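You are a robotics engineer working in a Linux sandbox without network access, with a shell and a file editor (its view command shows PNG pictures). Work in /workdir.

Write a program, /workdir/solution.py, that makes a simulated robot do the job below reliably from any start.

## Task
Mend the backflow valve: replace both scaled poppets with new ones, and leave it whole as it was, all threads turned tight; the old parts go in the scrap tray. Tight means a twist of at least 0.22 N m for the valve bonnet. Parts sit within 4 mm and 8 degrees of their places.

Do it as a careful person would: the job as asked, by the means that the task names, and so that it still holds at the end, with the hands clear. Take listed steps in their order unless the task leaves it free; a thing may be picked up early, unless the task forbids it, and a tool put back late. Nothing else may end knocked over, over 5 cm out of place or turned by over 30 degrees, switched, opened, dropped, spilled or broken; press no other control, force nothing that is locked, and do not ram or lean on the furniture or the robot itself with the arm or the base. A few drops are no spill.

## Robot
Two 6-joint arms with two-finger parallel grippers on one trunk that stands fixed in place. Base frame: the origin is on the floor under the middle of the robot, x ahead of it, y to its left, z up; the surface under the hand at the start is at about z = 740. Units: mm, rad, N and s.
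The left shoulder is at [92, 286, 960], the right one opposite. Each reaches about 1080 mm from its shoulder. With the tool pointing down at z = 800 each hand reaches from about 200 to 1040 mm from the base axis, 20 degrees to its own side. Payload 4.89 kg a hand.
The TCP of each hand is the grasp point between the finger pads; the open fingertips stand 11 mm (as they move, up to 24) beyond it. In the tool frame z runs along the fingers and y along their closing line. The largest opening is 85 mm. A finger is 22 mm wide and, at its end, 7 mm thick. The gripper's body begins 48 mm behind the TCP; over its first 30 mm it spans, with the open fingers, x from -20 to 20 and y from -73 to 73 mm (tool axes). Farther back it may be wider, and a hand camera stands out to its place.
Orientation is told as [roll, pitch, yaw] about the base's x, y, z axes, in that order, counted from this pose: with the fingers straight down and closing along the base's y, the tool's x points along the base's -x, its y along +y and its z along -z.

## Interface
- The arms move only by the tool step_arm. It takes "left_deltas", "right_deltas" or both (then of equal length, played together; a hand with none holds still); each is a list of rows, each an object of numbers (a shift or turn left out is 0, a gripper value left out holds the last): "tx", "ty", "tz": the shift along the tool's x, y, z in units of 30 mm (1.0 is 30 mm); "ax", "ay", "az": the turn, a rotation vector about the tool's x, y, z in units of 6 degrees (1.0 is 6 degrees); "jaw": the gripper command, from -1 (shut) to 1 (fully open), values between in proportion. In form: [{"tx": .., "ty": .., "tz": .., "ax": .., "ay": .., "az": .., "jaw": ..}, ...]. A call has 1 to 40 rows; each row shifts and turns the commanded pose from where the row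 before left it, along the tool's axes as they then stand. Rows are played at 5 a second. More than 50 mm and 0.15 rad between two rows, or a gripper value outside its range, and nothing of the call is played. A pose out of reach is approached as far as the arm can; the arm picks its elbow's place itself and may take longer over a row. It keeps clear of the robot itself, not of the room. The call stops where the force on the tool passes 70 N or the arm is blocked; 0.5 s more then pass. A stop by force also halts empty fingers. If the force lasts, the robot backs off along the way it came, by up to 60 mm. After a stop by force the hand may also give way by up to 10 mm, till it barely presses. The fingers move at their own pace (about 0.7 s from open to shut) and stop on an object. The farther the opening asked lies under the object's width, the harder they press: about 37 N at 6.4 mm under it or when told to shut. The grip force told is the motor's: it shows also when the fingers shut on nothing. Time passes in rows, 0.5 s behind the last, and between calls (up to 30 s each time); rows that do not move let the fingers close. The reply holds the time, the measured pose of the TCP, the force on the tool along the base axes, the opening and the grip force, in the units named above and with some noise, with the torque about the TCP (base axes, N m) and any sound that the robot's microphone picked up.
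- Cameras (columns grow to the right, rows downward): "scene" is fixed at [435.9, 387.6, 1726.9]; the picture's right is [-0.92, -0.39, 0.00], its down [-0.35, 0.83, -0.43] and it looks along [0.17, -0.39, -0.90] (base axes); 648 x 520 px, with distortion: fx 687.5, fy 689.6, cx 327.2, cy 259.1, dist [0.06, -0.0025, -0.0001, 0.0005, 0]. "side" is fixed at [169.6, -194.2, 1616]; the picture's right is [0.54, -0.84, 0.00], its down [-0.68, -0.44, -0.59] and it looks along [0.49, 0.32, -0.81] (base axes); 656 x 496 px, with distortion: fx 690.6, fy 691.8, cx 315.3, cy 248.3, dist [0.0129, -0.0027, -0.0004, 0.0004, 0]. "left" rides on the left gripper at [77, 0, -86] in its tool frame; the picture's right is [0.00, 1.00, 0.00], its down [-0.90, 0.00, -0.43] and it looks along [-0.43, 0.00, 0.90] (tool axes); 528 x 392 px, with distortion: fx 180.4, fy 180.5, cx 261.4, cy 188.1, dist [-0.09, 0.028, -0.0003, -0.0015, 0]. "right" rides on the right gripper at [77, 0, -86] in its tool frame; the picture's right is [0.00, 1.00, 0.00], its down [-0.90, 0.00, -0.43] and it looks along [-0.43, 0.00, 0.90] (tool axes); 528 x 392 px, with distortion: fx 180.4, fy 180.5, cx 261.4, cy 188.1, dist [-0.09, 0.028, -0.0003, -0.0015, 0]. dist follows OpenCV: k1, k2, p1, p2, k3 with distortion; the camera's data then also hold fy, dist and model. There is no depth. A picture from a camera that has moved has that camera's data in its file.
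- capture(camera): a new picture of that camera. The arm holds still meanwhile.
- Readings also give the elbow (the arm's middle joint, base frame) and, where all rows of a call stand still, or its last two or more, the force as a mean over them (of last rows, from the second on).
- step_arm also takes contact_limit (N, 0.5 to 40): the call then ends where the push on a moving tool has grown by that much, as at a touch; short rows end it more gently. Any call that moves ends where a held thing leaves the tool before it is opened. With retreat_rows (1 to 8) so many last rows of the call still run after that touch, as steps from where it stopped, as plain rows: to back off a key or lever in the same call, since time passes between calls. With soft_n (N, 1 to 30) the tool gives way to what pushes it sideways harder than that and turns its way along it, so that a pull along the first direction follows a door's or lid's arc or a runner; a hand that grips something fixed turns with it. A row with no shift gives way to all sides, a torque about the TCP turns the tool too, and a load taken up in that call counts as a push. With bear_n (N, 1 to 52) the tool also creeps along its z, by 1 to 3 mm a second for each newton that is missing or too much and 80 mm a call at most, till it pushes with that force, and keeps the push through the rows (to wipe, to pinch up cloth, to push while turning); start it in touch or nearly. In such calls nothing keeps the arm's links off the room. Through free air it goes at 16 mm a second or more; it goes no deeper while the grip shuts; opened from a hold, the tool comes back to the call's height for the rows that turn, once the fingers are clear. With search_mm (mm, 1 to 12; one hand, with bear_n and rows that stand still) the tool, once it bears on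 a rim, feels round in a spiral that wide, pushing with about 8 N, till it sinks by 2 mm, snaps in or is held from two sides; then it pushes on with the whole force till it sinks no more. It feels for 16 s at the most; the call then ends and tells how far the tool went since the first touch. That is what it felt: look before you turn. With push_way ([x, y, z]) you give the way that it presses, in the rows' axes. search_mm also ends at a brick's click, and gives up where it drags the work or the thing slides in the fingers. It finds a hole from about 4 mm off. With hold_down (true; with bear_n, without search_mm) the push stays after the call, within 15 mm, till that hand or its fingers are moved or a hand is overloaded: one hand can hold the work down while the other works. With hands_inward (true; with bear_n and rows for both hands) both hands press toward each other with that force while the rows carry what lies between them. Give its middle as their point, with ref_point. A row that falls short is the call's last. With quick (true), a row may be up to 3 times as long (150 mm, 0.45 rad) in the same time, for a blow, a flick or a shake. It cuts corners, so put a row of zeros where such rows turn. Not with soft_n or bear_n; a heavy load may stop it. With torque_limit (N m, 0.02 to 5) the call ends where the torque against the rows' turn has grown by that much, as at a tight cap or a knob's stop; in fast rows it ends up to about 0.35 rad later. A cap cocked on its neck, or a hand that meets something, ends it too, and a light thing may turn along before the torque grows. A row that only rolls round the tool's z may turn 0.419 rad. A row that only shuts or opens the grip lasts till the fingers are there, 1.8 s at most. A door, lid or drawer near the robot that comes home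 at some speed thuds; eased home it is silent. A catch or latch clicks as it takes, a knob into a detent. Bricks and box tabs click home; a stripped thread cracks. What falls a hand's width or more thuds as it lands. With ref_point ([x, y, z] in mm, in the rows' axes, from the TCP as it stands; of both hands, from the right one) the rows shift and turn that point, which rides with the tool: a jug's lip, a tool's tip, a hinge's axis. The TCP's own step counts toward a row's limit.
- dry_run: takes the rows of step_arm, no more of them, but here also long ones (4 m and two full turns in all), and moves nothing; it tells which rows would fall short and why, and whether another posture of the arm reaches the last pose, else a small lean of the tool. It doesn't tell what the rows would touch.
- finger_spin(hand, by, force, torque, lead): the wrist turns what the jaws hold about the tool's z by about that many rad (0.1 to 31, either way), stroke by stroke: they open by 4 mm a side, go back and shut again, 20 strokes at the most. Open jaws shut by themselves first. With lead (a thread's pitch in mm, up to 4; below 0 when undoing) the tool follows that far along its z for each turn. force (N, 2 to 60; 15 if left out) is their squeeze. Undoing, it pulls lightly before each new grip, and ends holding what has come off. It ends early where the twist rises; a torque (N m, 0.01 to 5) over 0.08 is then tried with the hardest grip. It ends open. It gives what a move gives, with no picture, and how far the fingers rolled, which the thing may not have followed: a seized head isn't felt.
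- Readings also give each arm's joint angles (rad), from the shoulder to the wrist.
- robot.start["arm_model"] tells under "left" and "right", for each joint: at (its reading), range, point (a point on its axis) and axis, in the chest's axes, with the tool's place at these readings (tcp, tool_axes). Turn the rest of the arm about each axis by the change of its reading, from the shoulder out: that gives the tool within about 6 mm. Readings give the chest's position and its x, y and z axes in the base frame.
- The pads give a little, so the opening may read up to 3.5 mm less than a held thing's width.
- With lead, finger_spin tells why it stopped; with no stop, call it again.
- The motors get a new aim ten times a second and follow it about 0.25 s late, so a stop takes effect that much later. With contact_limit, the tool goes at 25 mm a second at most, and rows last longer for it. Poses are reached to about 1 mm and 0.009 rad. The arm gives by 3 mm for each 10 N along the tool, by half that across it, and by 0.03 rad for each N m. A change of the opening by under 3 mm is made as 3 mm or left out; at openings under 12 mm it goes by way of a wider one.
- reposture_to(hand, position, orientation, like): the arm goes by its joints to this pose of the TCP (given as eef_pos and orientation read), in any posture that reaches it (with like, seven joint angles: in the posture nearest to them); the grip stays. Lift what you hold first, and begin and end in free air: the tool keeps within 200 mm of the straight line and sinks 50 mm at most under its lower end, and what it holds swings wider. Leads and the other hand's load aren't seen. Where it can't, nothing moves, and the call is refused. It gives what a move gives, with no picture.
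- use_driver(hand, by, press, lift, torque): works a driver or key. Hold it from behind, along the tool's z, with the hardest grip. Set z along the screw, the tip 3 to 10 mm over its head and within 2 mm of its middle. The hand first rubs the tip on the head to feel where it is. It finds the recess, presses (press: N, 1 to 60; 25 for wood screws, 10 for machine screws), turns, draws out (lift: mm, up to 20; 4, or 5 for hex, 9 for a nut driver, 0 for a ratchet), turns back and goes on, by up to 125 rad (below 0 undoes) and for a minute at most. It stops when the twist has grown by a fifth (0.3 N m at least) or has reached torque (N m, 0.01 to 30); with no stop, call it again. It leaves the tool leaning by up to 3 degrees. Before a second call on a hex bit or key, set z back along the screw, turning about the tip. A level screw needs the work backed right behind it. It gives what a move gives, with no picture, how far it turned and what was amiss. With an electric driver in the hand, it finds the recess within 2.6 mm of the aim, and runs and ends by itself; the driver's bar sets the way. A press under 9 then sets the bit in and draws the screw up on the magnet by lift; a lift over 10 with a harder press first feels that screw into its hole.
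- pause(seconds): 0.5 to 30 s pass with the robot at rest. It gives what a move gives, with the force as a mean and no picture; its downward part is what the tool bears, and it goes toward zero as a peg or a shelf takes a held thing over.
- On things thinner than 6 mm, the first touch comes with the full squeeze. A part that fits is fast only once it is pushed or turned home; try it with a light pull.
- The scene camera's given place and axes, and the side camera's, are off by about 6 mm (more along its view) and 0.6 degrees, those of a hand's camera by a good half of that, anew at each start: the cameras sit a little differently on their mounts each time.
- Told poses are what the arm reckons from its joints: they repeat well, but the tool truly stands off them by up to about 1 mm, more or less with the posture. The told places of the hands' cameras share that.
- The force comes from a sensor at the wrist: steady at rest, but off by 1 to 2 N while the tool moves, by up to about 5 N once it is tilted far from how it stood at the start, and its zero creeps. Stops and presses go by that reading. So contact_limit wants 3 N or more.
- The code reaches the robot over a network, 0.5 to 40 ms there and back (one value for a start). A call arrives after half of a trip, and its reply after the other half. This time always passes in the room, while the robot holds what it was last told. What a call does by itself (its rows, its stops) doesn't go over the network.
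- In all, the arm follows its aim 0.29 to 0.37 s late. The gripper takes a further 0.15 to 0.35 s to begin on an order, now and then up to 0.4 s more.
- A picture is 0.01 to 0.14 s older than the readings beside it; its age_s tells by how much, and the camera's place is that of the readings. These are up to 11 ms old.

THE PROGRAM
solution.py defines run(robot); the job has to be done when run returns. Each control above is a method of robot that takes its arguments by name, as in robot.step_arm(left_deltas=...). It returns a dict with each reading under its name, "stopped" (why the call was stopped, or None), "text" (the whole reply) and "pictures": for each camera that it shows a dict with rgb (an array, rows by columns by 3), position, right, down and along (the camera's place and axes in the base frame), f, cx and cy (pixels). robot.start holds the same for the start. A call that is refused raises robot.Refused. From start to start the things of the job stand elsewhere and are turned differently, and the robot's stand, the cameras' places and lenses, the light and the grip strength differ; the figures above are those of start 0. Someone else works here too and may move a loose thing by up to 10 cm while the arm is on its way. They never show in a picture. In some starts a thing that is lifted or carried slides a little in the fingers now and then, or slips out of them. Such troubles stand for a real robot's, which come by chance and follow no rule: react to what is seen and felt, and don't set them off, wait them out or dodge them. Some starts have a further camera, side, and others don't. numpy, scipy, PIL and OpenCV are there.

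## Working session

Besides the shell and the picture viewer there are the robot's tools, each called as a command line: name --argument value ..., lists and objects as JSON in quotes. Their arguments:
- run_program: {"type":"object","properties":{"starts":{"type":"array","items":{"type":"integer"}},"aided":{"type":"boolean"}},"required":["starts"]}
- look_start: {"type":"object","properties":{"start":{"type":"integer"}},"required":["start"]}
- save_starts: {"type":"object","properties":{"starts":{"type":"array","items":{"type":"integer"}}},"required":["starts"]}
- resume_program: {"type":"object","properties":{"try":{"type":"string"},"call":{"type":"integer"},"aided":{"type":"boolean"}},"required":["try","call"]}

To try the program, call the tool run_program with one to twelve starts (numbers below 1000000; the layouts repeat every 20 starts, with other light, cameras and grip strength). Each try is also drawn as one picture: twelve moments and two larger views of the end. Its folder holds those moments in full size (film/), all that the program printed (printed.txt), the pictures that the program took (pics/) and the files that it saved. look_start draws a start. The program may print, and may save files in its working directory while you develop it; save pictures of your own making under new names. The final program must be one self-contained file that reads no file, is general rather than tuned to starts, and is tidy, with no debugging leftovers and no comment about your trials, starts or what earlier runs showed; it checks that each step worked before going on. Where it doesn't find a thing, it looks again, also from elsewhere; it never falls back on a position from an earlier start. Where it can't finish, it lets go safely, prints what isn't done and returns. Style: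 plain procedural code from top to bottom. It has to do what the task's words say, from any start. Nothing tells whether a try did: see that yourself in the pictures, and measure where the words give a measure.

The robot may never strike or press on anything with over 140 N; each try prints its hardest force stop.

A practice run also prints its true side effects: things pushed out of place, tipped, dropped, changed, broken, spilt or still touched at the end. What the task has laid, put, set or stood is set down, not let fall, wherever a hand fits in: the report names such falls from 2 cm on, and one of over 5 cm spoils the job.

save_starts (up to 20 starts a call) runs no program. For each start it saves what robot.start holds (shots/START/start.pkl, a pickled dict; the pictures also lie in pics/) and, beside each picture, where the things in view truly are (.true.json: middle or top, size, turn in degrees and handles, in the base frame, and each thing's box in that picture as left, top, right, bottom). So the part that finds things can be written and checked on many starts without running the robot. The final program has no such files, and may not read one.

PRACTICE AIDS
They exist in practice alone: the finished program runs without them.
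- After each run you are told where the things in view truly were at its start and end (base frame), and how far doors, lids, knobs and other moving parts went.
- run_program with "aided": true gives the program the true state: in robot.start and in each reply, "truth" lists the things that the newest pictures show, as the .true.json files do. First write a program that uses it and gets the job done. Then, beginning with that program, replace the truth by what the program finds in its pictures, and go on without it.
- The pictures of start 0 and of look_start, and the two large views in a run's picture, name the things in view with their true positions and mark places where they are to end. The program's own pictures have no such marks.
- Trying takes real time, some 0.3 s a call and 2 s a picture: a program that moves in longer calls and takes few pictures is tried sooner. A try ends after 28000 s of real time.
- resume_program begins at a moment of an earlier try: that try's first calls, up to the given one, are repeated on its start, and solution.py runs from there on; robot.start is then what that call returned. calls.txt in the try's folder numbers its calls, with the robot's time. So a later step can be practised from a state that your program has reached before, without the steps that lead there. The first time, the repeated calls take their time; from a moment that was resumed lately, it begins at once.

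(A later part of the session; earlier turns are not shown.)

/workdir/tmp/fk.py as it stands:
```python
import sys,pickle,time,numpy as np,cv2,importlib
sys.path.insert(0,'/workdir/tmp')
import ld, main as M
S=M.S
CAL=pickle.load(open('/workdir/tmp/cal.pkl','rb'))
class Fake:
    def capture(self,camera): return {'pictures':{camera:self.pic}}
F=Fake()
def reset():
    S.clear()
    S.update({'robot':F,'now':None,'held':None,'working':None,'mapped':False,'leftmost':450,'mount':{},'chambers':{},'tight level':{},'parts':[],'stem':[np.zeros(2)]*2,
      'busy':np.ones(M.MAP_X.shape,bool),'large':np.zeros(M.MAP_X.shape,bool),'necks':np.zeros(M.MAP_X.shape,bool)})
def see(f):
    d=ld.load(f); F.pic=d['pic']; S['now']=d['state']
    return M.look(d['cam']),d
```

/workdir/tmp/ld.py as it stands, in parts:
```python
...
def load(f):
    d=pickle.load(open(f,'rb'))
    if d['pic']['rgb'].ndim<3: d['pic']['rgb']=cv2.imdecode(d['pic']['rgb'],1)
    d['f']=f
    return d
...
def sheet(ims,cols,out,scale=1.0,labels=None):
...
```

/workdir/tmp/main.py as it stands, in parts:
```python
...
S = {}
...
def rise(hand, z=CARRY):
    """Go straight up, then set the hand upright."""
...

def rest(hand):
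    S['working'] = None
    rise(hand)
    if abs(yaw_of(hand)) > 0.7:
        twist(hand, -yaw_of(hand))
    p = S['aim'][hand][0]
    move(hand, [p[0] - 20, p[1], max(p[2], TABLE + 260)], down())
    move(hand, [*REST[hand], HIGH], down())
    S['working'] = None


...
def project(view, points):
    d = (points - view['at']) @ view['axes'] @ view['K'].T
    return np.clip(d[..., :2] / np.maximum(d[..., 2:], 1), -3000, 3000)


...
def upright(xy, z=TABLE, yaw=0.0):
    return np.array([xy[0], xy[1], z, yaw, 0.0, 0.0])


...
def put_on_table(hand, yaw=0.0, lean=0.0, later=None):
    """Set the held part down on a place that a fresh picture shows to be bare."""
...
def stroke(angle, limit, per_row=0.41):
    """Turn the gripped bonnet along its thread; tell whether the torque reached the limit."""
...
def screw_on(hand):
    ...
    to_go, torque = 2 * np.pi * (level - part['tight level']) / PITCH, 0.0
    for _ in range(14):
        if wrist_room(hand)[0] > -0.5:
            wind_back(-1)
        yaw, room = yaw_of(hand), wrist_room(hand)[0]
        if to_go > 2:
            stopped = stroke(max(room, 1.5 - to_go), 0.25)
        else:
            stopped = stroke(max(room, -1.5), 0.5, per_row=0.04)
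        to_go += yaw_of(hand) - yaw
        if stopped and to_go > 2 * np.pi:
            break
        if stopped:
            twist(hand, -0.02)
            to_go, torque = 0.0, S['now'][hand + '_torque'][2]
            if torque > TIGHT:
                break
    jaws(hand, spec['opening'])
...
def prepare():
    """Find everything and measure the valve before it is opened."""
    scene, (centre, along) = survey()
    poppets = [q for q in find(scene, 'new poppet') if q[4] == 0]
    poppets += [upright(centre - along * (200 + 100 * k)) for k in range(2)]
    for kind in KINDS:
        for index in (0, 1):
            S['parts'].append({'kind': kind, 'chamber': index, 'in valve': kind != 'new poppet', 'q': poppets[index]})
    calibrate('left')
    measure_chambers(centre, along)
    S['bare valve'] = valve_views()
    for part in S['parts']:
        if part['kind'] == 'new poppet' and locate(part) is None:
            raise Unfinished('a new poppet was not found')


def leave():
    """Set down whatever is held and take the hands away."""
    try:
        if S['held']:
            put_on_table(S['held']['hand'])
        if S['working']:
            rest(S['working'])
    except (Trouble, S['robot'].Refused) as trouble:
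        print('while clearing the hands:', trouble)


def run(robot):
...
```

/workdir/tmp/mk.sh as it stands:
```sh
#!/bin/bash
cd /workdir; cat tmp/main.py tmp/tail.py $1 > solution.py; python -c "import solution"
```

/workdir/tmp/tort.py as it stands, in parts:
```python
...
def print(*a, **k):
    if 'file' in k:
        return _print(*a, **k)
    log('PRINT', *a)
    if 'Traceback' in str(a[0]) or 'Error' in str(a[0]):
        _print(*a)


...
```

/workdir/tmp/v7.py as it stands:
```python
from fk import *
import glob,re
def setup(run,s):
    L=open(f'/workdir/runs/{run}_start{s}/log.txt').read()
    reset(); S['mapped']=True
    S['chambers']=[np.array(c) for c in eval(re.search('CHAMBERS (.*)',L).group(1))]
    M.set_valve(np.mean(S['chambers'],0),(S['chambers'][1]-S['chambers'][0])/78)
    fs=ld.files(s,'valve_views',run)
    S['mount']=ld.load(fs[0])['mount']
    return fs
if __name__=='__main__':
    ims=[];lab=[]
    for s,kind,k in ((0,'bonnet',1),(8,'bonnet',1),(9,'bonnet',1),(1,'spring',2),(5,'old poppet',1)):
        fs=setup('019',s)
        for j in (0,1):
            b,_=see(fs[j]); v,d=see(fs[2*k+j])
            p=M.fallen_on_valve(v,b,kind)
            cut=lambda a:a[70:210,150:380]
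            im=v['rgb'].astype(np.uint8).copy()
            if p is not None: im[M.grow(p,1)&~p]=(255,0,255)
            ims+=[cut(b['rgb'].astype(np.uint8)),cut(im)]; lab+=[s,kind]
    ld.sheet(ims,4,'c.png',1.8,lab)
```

View /workdir/runs/022_start204/film.png

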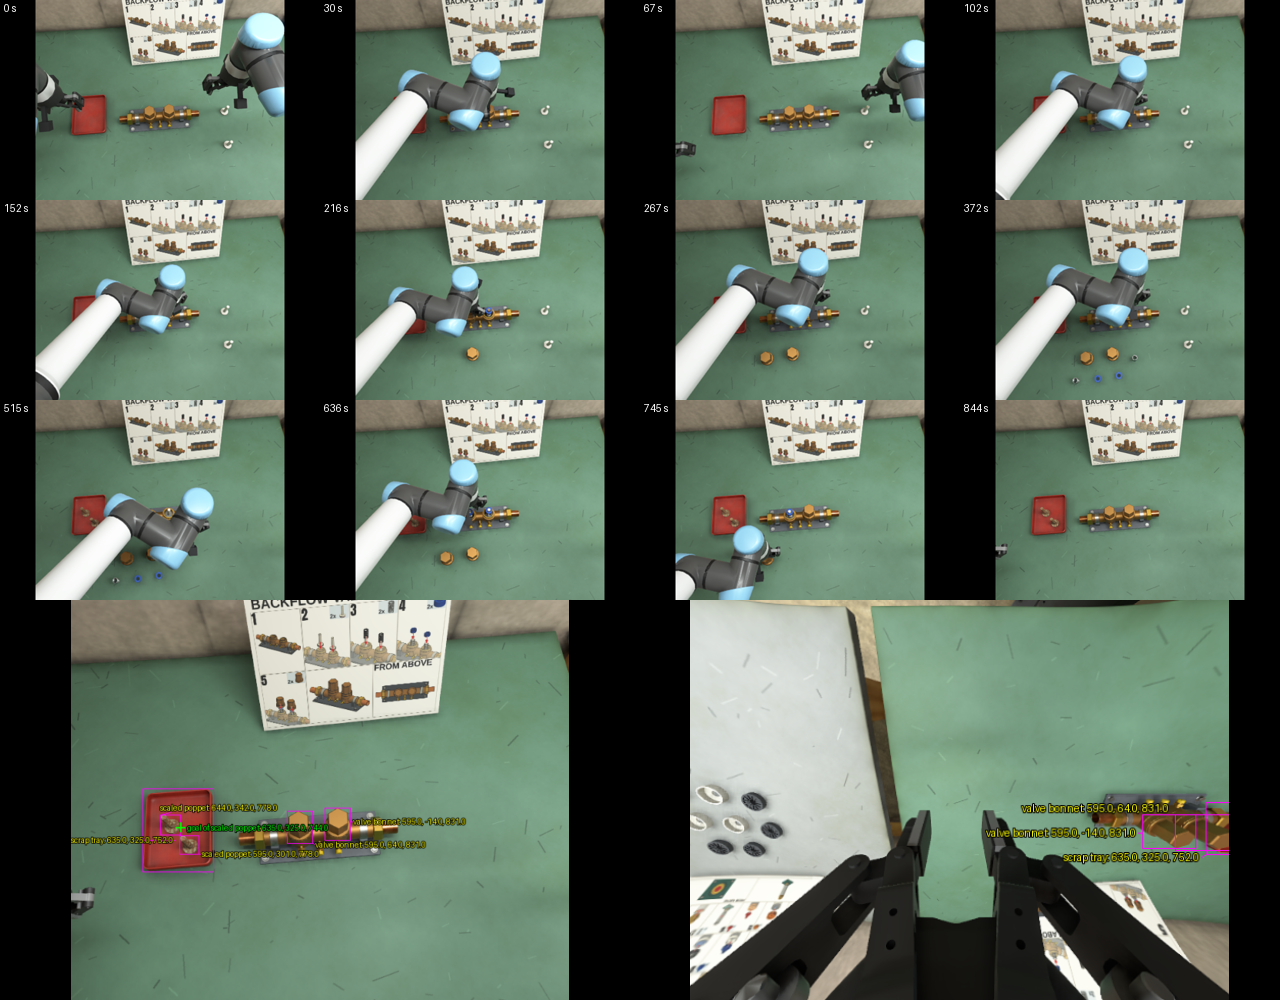

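```bash
cd /workdir; cp solution.py tmp/solution_022.py; cat > solution.py <<'E'
def run(robot):
    out=[]
    for k in range(24):
        r=robot.step_arm(left_deltas=[{'az':0.02/0.10472}])
        heard=[l for l in r['text'].split('\n') if 'heard' in l]
        out.append('%.3f:%.2f:w%.1f%s'%(r['left_orientation'][2],r['left_torque'][2],r['left_grip_width'],heard or ''))
    print(' '.join(out))
    r=robot.step_arm(left_deltas=[{'jaw':0.4}])
    r=robot.step_arm(left_deltas=[{'tz':-1}]*4)
E
```

```text
(no output)
```

resume_program --try "022_start203" --call 451

```text
start 203: the program ran to its end; ended at 726 s after 26 calls; force stops 0; side effects: none; picture: runs/023_start203/film.png
truly, at the start (base frame, mm): poppet middle [760.0, -284.0, 774.0], turned 120.0 degrees; poppet middle [636.0, -297.0, 774.0], turned -94.0 degrees; valve bonnet middle [695.0, 14.0, 831.0], turned -90.0 degrees; valve bonnet middle [695.0, -64.0, 831.0], turned -90.0 degrees; scrap top [735.0, 275.0, 744.0], turned -90.0 degrees; scrap tray middle [735.0, 275.0, 752.0], turned -90.0 degrees
truly, at the end (base frame, mm): poppet middle [695.0, -65.0, 818.0], turned 120.0 degrees; valve spring middle [697.0, 14.0, 812.0], turned -90.0 degrees; spring retainer middle [696.0, 14.0, 838.0], turned -90.0 degrees; poppet middle [696.0, 14.0, 818.0], turned -95.0 degrees; valve bonnet middle [545.0, 122.0, 769.0], turned -90.0 degrees; valve bonnet middle [695.0, -64.0, 831.0], turned -151.0 degrees; scaled poppet middle [748.0, 290.0, 778.0], turned -90.0 degrees; scaled poppet middle [696.0, 254.0, 778.0], turned -90.0 degrees; scrap top [735.0, 275.0, 744.0], turned -90.0 degrees; leaflet middle [968.0, -101.0, 873.0], turned -94.0 degrees; scrap tray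 middle [735.0, 275.0, 752.0], turned -90.0 degrees
-1.083:1.25:w39.0 -1.101:1.32:w39.7 -1.121:1.27:w40.0 -1.147:1.18:w40.3 -1.159:1.32:w40.6 -1.183:1.23:w41.3 -1.200:1.27:w41.6 -1.227:1.22:w41.9 -1.239:1.26:w41.9 -1.267:1.19:w42.2 -1.279:1.27:w42.9 -1.307:1.16:w43.2 -1.318:1.25:w43.2 -1.344:1.17:w43.5 -1.362:1.25:w43.5 -1.386:1.23:w44.2 -1.402:1.21:w44.2 -1.424:1.17:w44.5 -1.437:1.23:w44.5 -1.464:1.20:w44.5 -1.482:1.23:w44.8 -1.501:1.19:w44.8 -1.527:1.11:w44.8 -1.543:1.13:w44.8
```

```bash
cd /workdir/tmp; cat > ed.py <<'E'
s=open('main.py').read()
def rep(a,b,n=1):
    global s
    assert s.count(a)==n,(a,s.count(a))
    s=s.replace(a,b)
rep('''            stopped = stroke(max(room, -1.5), 0.5, per_row=0.04)
''','''            stopped = stroke(max(room, -1.5), max(0.5 - S['now'][hand + '_torque'][2], 0.15), per_row=0.04)
''')
open('main.py','w').write(s)
E
python ed.py; cat > w6.py <<'E'
from v7 import *
best={}
for d0 in sorted(glob.glob('/workdir/runs/02[01]_*')):
    for f in sorted(glob.glob(d0+'/s*_take_from_table.pkl')+glob.glob(d0+'/s*_locate.pkl')):
        d=pickle.load(open(f,'rb'))
        if d['cam']!='left': continue
        for t in d['truth'] or []:
            if t['name'] in('spring retainer','valve spring') and t['centre'][2]<762 and (t['tilt']<3 or t['tilt']>177):
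                dist=np.linalg.norm(np.array(t['centre'])-d['pic']['position'])
                best.setdefault((t['name'],t['tilt']>90),[]).append((dist,f,t['centre']))
ims=[];lab=[]
reset();S['mapped']=True
for k,v in sorted(best.items()):
    v.sort(); print(k,len(v),v[0][0])
    pick=[];
    for want in (0,150,180,230):
        c=[x for x in v if x[0]>want and x[1] not in [p[1] for p in pick]]
        pick.append(c[0])
    for dist,f,c in pick:
        S['mount']=ld.load(f)['mount']
        view,d=see(f); u=M.project(view,np.array(c,float)).astype(int)
        r=int(28*180/dist)
        im=view['rgb'][max(0,u[1]-r):u[1]+r,max(0,u[0]-r):u[0]+r].astype(np.uint8)
        ims.append(cv2.resize(im,(220,220),interpolation=cv2.INTER_CUBIC)); lab.append(f'{k[0][-6:]} inv={k[1]} {dist:.0f}')
ld.sheet(ims,8,'c.png',1,lab)
E
python w6.py
```

```text
('spring retainer', False) 1810 121.5681701762431
('spring retainer', True) 61 129.7972649942979
('valve spring', False) 1135 93.17773339162093
('valve spring', True) 183 117.12049350988919
```

View /workdir/tmp/c.png

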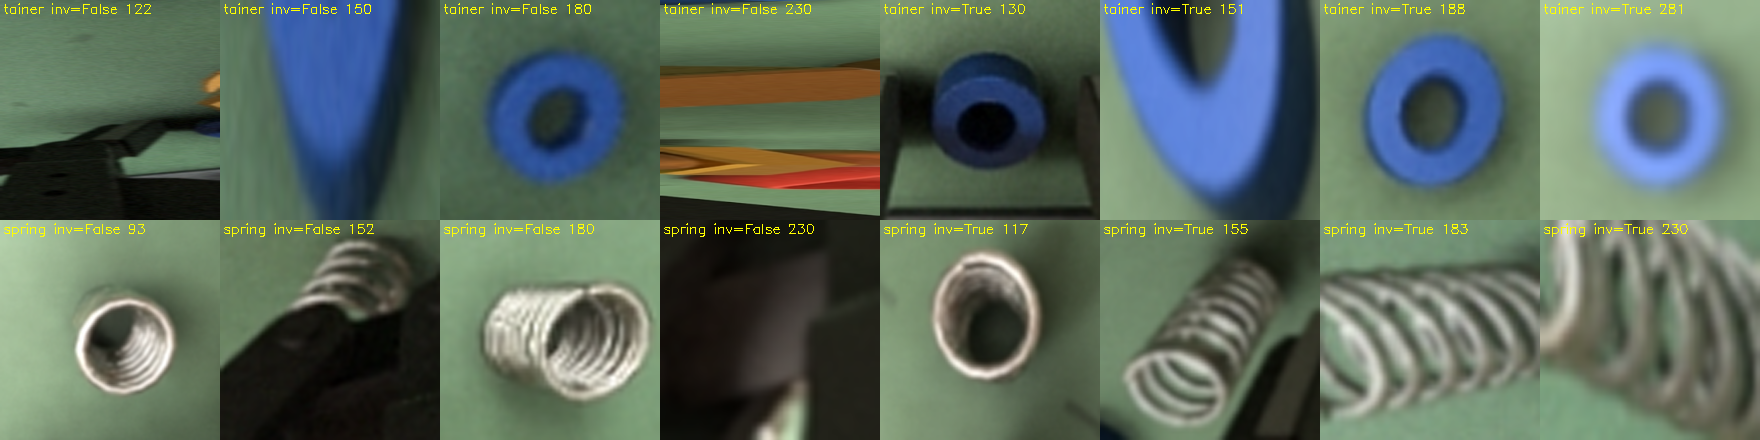

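```bash
cd /workdir/tmp; cat > ed.py <<'E'
s=open('main.py').read()
def rep(a,b,n=1):
    global s
    assert s.count(a)==n,(a,s.count(a))
    s=s.replace(a,b)
rep('''    try:
        if S['held']:
            put_on_table(S['held']['hand'])
        if S['working']:
            rest(S['working'])
    except (Trouble, S['robot'].Refused) as trouble:
        print('while clearing the hands:', trouble)
''','''    for _ in range(3):
        try:
            if S['held']:
                put_on_table(S['held']['hand'])
            if S['working']:
                rest(S['working'])
            return
        except (Trouble, S['robot'].Refused) as trouble:
            print('while clearing the hands:', trouble)
''')
rep('''    poppets += [upright(centre - along * (200 + 100 * k)) for k in range(2)]
''','''    poppets += [upright(centre - along * (200 + 100 * k)) for k in range(2)]        # where the search for unseen ones begins
''')
rep('''def rest(hand):
    S['working'] = None
    rise(hand)
''','''def rest(hand):
    rise(hand)
''')
open('main.py','w').write(s)
E
python ed.py; cd ..; tmp/mk.sh
```

```text
(no output)
```

run_program --starts '[212,213,214,215,216,217,218,219,220,221,222,223]'

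```text
start 212: the program ran to its end; ended at 797 s after 512 calls; force stops 0; side effects: none; picture: runs/024_start212/film.png
truly, at the start (base frame, mm): poppet middle [621.0, -488.0, 774.0], turned 17.0 degrees; poppet middle [388.0, -275.0, 774.0], turned -117.0 degrees; valve bonnet middle [595.0, -36.0, 831.0], turned -90.0 degrees; valve bonnet middle [595.0, -114.0, 831.0], turned -90.0 degrees; scrap top [635.0, 225.0, 744.0], turned -90.0 degrees; scrap tray middle [635.0, 225.0, 752.0], turned -90.0 degrees; leaflet middle [916.0, -25.0, 873.0], turned -104.0 degrees
truly, at the end (base frame, mm): poppet middle [595.0, -114.0, 818.0], turned 16.0 degrees; poppet middle [595.0, -36.0, 818.0], turned -117.0 degrees; valve bonnet middle [595.0, -36.0, 831.0], turned -152.0 degrees; valve bonnet middle [595.0, -114.0, 831.0], turned -152.0 degrees; scaled poppet middle [660.0, 202.0, 778.0], turned -90.0 degrees; scaled poppet middle [596.0, 202.0, 778.0], turned -90.0 degrees; scrap top [635.0, 225.0, 744.0], turned -90.0 degrees; scrap tray middle [635.0, 225.0, 752.0], turned -90.0 degrees
bonnet 1 is tight at 0.57 N m
bonnet 2 is tight at 0.59 N m
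the valve is mended
clock 796.6 cpu 14 pics 85

start 213: the program ran to its end; ended at 786 s after 490 calls; force stops 0; side effects: none; picture: runs/024_start213/film.png
truly, at the start (base frame, mm): poppet middle [554.0, -64.0, 774.0], turned 124.0 degrees; poppet middle [553.0, -358.0, 774.0], turned -39.0 degrees; valve bonnet middle [645.0, 14.0, 831.0], turned -90.0 degrees; valve bonnet middle [645.0, -64.0, 831.0], turned -90.0 degrees; scrap top [685.0, 275.0, 744.0], turned -90.0 degrees; scrap tray middle [685.0, 275.0, 752.0], turned -90.0 degrees
truly, at the end (base frame, mm): poppet middle [646.0, -65.0, 818.0], turned 124.0 degrees; poppet middle [645.0, 13.0, 818.0], turned -39.0 degrees; valve bonnet middle [645.0, 14.0, 831.0], turned -152.0 degrees; valve bonnet middle [645.0, -64.0, 831.0], turned -152.0 degrees; scaled poppet middle [701.0, 289.0, 778.0], turned -90.0 degrees; scaled poppet middle [648.0, 253.0, 778.0], turned -90.0 degrees; scrap top [685.0, 275.0, 744.0], turned -90.0 degrees; scrap tray middle [685.0, 275.0, 752.0], turned -90.0 degrees
bonnet 1 is tight at 0.54 N m
bonnet 2 is tight at 0.58 N m
the valve is mended
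clock 785.9 cpu 13 pics 80

start 214: the program ran to its end; ended at 864 s after 541 calls; force stops 0; side effects: none; picture: runs/024_start214/film.png
truly, at the start (base frame, mm): poppet middle [545.0, -124.0, 774.0], turned 150.0 degrees; poppet middle [607.0, -163.0, 774.0], turned 69.0 degrees; valve bonnet middle [695.0, -36.0, 831.0], turned -90.0 degrees; valve bonnet middle [695.0, -114.0, 831.0], turned -90.0 degrees; scrap top [735.0, 225.0, 744.0], turned -90.0 degrees; scrap tray middle [735.0, 225.0, 752.0], turned -90.0 degrees
truly, at the end (base frame, mm): poppet middle [695.0, -37.0, 818.0], turned 144.0 degrees; poppet middle [695.0, -115.0, 818.0], turned 69.0 degrees; valve bonnet middle [695.0, -36.0, 831.0], turned -151.0 degrees; valve bonnet middle [695.0, -114.0, 831.0], turned -152.0 degrees; scaled poppet middle [760.0, 202.0, 778.0], turned -90.0 degrees; scaled poppet middle [696.0, 202.0, 778.0], turned -90.0 degrees; scrap top [735.0, 225.0, 744.0], turned -90.0 degrees
the new poppet slipped out of the fingers
the new poppet has fallen over
the new poppet has fallen over
the new poppet has fallen over
the retainer is no longer where it was
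bonnet 1 is tight at 0.56 N m
bonnet 2 is tight at 0.54 N m
the valve is mended
clock 863.6 cpu 14 pics 85

start 215: the program ran to its end; ended at 826 s after 513 calls; force stops 0; side effects: none; picture: runs/024_start215/film.png
truly, at the start (base frame, mm): poppet middle [484.0, -259.0, 774.0], turned 176.0 degrees; poppet middle [583.0, -357.0, 774.0], turned 108.0 degrees; valve bonnet middle [595.0, -36.0, 831.0], turned -90.0 degrees; valve bonnet middle [595.0, -114.0, 831.0], turned -90.0 degrees; scrap top [635.0, 225.0, 744.0], turned -90.0 degrees; scrap tray middle [635.0, 225.0, 752.0], turned -90.0 degrees; leaflet middle [795.0, -109.0, 873.0], turned -103.0 degrees
truly, at the end (base frame, mm): poppet middle [596.0, -36.0, 818.0], turned 176.0 degrees; poppet middle [595.0, -114.0, 818.0], turned 137.0 degrees; valve bonnet middle [595.0, -36.0, 831.0], turned -152.0 degrees; valve bonnet middle [595.0, -114.0, 831.0], turned -151.0 degrees; scaled poppet middle [652.0, 230.0, 778.0], turned -90.0 degrees; scaled poppet middle [595.0, 202.0, 778.0], turned -90.0 degrees; scrap top [635.0, 225.0, 744.0], turned -90.0 degrees; scrap tray middle [635.0, 225.0, 752.0], turned -90.0 degrees
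bonnet 1 is tight at 0.52 N m
bonnet 2 is tight at 0.52 N m
the valve is mended
clock 825.8 cpu 14 pics 85

start 216: the program ran to its end; ended at 786 s after 490 calls; force stops 0; side effects: none; picture: runs/024_start216/film.png
truly, at the start (base frame, mm): poppet middle [626.0, -110.0, 774.0], turned 77.0 degrees; poppet middle [766.0, -305.0, 774.0], turned 79.0 degrees; valve bonnet middle [745.0, -36.0, 831.0], turned -90.0 degrees; valve bonnet middle [745.0, -114.0, 831.0], turned -90.0 degrees; scrap top [785.0, 225.0, 744.0], turned -90.0 degrees; scrap tray middle [785.0, 225.0, 752.0], turned -90.0 degrees
truly, at the end (base frame, mm): poppet middle [745.0, -37.0, 818.0], turned 77.0 degrees; poppet middle [745.0, -114.0, 818.0], turned 79.0 degrees; valve bonnet middle [745.0, -36.0, 831.0], turned -151.0 degrees; valve bonnet middle [745.0, -114.0, 831.0], turned -91.0 degrees; scaled poppet middle [800.0, 234.0, 778.0], turned -90.0 degrees; scaled poppet middle [748.0, 202.0, 778.0], turned -90.0 degrees; scrap top [785.0, 225.0, 744.0], turned -90.0 degrees
bonnet 1 is tight at 0.57 N m
bonnet 2 is tight at 0.54 N m
the valve is mended
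clock 785.9 cpu 13 pics 80

start 217: the program ran to its end; ended at 760 s after 490 calls; force stops 0; side effects: none; picture: runs/024_start217/film.png
truly, at the start (base frame, mm): poppet middle [548.0, -170.0, 774.0], turned -52.0 degrees; poppet middle [512.0, -271.0, 774.0], turned -170.0 degrees; valve bonnet middle [645.0, -36.0, 831.0], turned -90.0 degrees; valve bonnet middle [645.0, -114.0, 831.0], turned -90.0 degrees; scrap top [685.0, 225.0, 744.0], turned -90.0 degrees; scrap tray middle [685.0, 225.0, 752.0], turned -90.0 degrees; leaflet middle [944.0, -130.0, 873.0], turned -101.0 degrees
truly, at the end (base frame, mm): poppet middle [645.0, -114.0, 818.0], turned -51.0 degrees; poppet middle [646.0, -36.0, 818.0], turned -170.0 degrees; valve bonnet middle [645.0, -36.0, 831.0], turned -152.0 degrees; valve bonnet middle [645.0, -114.0, 831.0], turned -31.0 degrees; scaled poppet middle [688.0, 251.0, 778.0], turned -90.0 degrees; scaled poppet middle [648.0, 202.0, 778.0], turned -98.0 degrees; scrap top [685.0, 225.0, 744.0], turned -90.0 degrees; scrap tray middle [685.0, 225.0, 752.0], turned -90.0 degrees
bonnet 1 is tight at 0.54 N m
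bonnet 2 is tight at 0.53 N m
the valve is mended
clock 760.4 cpu 13 pics 80

start 218: the program ran to its end; ended at 836 s after 516 calls; force stops 0; side effects: none; picture: runs/024_start218/film.png
truly, at the start (base frame, mm): poppet middle [564.0, -180.0, 774.0], turned -13.0 degrees; poppet middle [665.0, -196.0, 774.0], turned 133.0 degrees; valve bonnet middle [645.0, 14.0, 831.0], turned -90.0 degrees; valve bonnet middle [645.0, -64.0, 831.0], turned -90.0 degrees; scrap top [685.0, 275.0, 744.0], turned -90.0 degrees; scrap tray middle [685.0, 275.0, 752.0], turned -90.0 degrees
truly, at the end (base frame, mm): poppet middle [645.0, -64.0, 818.0], turned -13.0 degrees; poppet middle [645.0, 13.0, 818.0], turned -168.0 degrees; valve bonnet middle [645.0, 14.0, 831.0], turned -48.0 degrees; valve bonnet middle [645.0, -64.0, 831.0], turned -92.0 degrees; scaled poppet middle [673.0, 303.0, 778.0], turned -90.0 degrees; scaled poppet middle [644.0, 251.0, 778.0], turned -90.0 degrees; scrap top [685.0, 275.0, 744.0], turned -90.0 degrees; scrap tray middle [685.0, 275.0, 752.0], turned -90.0 degrees
the new poppet did not go home
the bonnet slipped out of the fingers
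bonnet 1 is tight at 0.57 N m
bonnet 2 is tight at 0.58 N m
the valve is mended
clock 835.5 cpu 13 pics 85

start 219: the program ran to its end; ended at 738 s after 460 calls; force stops 0; side effects: none; picture: runs/024_start219/film.png
truly, at the start (base frame, mm): poppet middle [567.0, -37.0, 774.0], turned -105.0 degrees; poppet middle [604.0, -153.0, 774.0], turned 155.0 degrees; valve bonnet middle [695.0, -36.0, 831.0], turned -90.0 degrees; valve bonnet middle [695.0, -114.0, 831.0], turned -90.0 degrees; scrap top [735.0, 225.0, 744.0], turned -90.0 degrees; scrap tray middle [735.0, 225.0, 752.0], turned -90.0 degrees
truly, at the end (base frame, mm): poppet middle [695.0, -114.0, 818.0], turned -104.0 degrees; poppet middle [695.0, -36.0, 818.0], turned 155.0 degrees; valve bonnet middle [695.0, -36.0, 831.0], turned -152.0 degrees; valve bonnet middle [695.0, -114.0, 831.0], turned -32.0 degrees; scaled poppet middle [756.0, 230.0, 778.0], turned -90.0 degrees; scaled poppet middle [699.0, 202.0, 778.0], turned -91.0 degrees; scrap top [735.0, 225.0, 744.0], turned -90.0 degrees
the spring slipped out of the fingers
bonnet 1 is tight at 0.54 N m
bonnet 2 is tight at 0.52 N m
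the valve is mended
clock 738.4 cpu 12 pics 72

start 220: the program ran to its end; ended at 788 s after 492 calls; force stops 0; side effects: none; picture: runs/024_start220/film.png
truly, at the start (base frame, mm): poppet middle [733.0, -85.0, 774.0], turned 117.0 degrees; poppet middle [635.0, -213.0, 774.0], turned 69.0 degrees; valve bonnet middle [595.0, 114.0, 831.0], turned -90.0 degrees; valve bonnet middle [595.0, 36.0, 831.0], turned -90.0 degrees; scrap top [635.0, 375.0, 744.0], turned -90.0 degrees; scrap tray middle [635.0, 375.0, 752.0], turned -90.0 degrees
truly, at the end (base frame, mm): poppet middle [595.0, 36.0, 818.0], turned 121.0 degrees; poppet middle [595.0, 114.0, 818.0], turned 69.0 degrees; valve bonnet middle [595.0, 114.0, 831.0], turned -151.0 degrees; valve bonnet middle [595.0, 36.0, 831.0], turned -151.0 degrees; scaled poppet middle [656.0, 382.0, 778.0], turned -97.0 degrees; scaled poppet middle [600.0, 354.0, 778.0], turned -90.0 degrees; scrap top [635.0, 375.0, 744.0], turned -90.0 degrees; scrap tray middle [635.0, 375.0, 752.0], turned -90.0 degrees
bonnet 1 is tight at 0.56 N m
bonnet 2 is tight at 0.54 N m
the valve is mended
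clock 788.3 cpu 13 pics 80

start 221: the program ran to its end; ended at 800 s after 489 calls; force stops 0; side effects: none; picture: runs/024_start221/film.png
truly, at the start (base frame, mm): poppet middle [505.0, -109.0, 774.0], turned 5.0 degrees; poppet middle [776.0, -417.0, 774.0], turned 166.0 degrees; valve bonnet middle [595.0, -36.0, 831.0], turned -90.0 degrees; valve bonnet middle [595.0, -114.0, 831.0], turned -90.0 degrees; scrap top [635.0, 225.0, 744.0], turned -90.0 degrees; scrap tray middle [635.0, 225.0, 752.0], turned -90.0 degrees
truly, at the end (base frame, mm): poppet middle [595.0, -36.0, 818.0], turned 6.0 degrees; poppet middle [595.0, -114.0, 818.0], turned 166.0 degrees; valve bonnet middle [595.0, -36.0, 831.0], turned -152.0 degrees; valve bonnet middle [595.0, -114.0, 831.0], turned -91.0 degrees; scaled poppet middle [648.0, 238.0, 778.0], turned -90.0 degrees; scaled poppet middle [596.0, 202.0, 778.0], turned -90.0 degrees; scrap top [635.0, 225.0, 744.0], turned -90.0 degrees; scrap tray middle [635.0, 225.0, 752.0], turned -90.0 degrees
bonnet 1 is tight at 0.52 N m
bonnet 2 is tight at 0.55 N m
the valve is mended
clock 800.5 cpu 13 pics 80

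start 222: the program ran to its end; ended at 720 s after 444 calls; force stops 0; side effects: none; picture: runs/024_start222/film.png
truly, at the start (base frame, mm): poppet middle [533.0, -177.0, 774.0], turned 153.0 degrees; poppet middle [625.0, -188.0, 774.0], turned -70.0 degrees; valve bonnet middle [695.0, 64.0, 831.0], turned -90.0 degrees; valve bonnet middle [695.0, -14.0, 831.0], turned -90.0 degrees; scrap top [735.0, 325.0, 744.0], turned -90.0 degrees
truly, at the end (base frame, mm): poppet middle [695.0, 64.0, 818.0], turned 153.0 degrees; poppet middle [695.0, -14.0, 818.0], turned -71.0 degrees; valve bonnet middle [695.0, 64.0, 831.0], turned -151.0 degrees; valve bonnet middle [695.0, -14.0, 831.0], turned -92.0 degrees; scaled poppet middle [747.0, 334.0, 778.0], turned -90.0 degrees; scaled poppet middle [695.0, 302.0, 778.0], turned -90.0 degrees; scrap top [735.0, 325.0, 744.0], turned -90.0 degrees; scrap tray middle [735.0, 325.0, 752.0], turned -90.0 degrees
bonnet 1 is tight at 0.58 N m
bonnet 2 is tight at 0.58 N m
the valve is mended
clock 720.2 cpu 11 pics 68

start 223: the program ran to its end; ended at 817 s after 514 calls; force stops 0; side effects: none; picture: runs/024_start223/film.png
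truly, at the start (base frame, mm): poppet middle [760.0, -284.0, 774.0], turned 120.0 degrees; poppet middle [636.0, -297.0, 774.0], turned -94.0 degrees; valve bonnet middle [695.0, 14.0, 831.0], turned -90.0 degrees; valve bonnet middle [695.0, -64.0, 831.0], turned -90.0 degrees; scrap top [735.0, 275.0, 744.0], turned -90.0 degrees; scrap tray middle [735.0, 275.0, 752.0], turned -90.0 degrees
truly, at the end (base frame, mm): poppet middle [696.0, -63.0, 818.0], turned 120.0 degrees; poppet middle [695.0, 13.0, 818.0], turned -79.0 degrees; valve bonnet middle [695.0, 14.0, 831.0], turned -91.0 degrees; valve bonnet middle [695.0, -64.0, 831.0], turned -152.0 degrees; scaled poppet middle [755.0, 271.0, 778.0], turned -91.0 degrees; scaled poppet middle [695.0, 255.0, 778.0], turned -91.0 degrees; scrap top [735.0, 275.0, 744.0], turned -90.0 degrees; scrap tray middle [735.0, 275.0, 752.0], turned -90.0 degrees
bonnet 1 is tight at 0.58 N m
bonnet 2 is tight at 0.60 N m
the valve is mended
clock 817.3 cpu 14 pics 85
```

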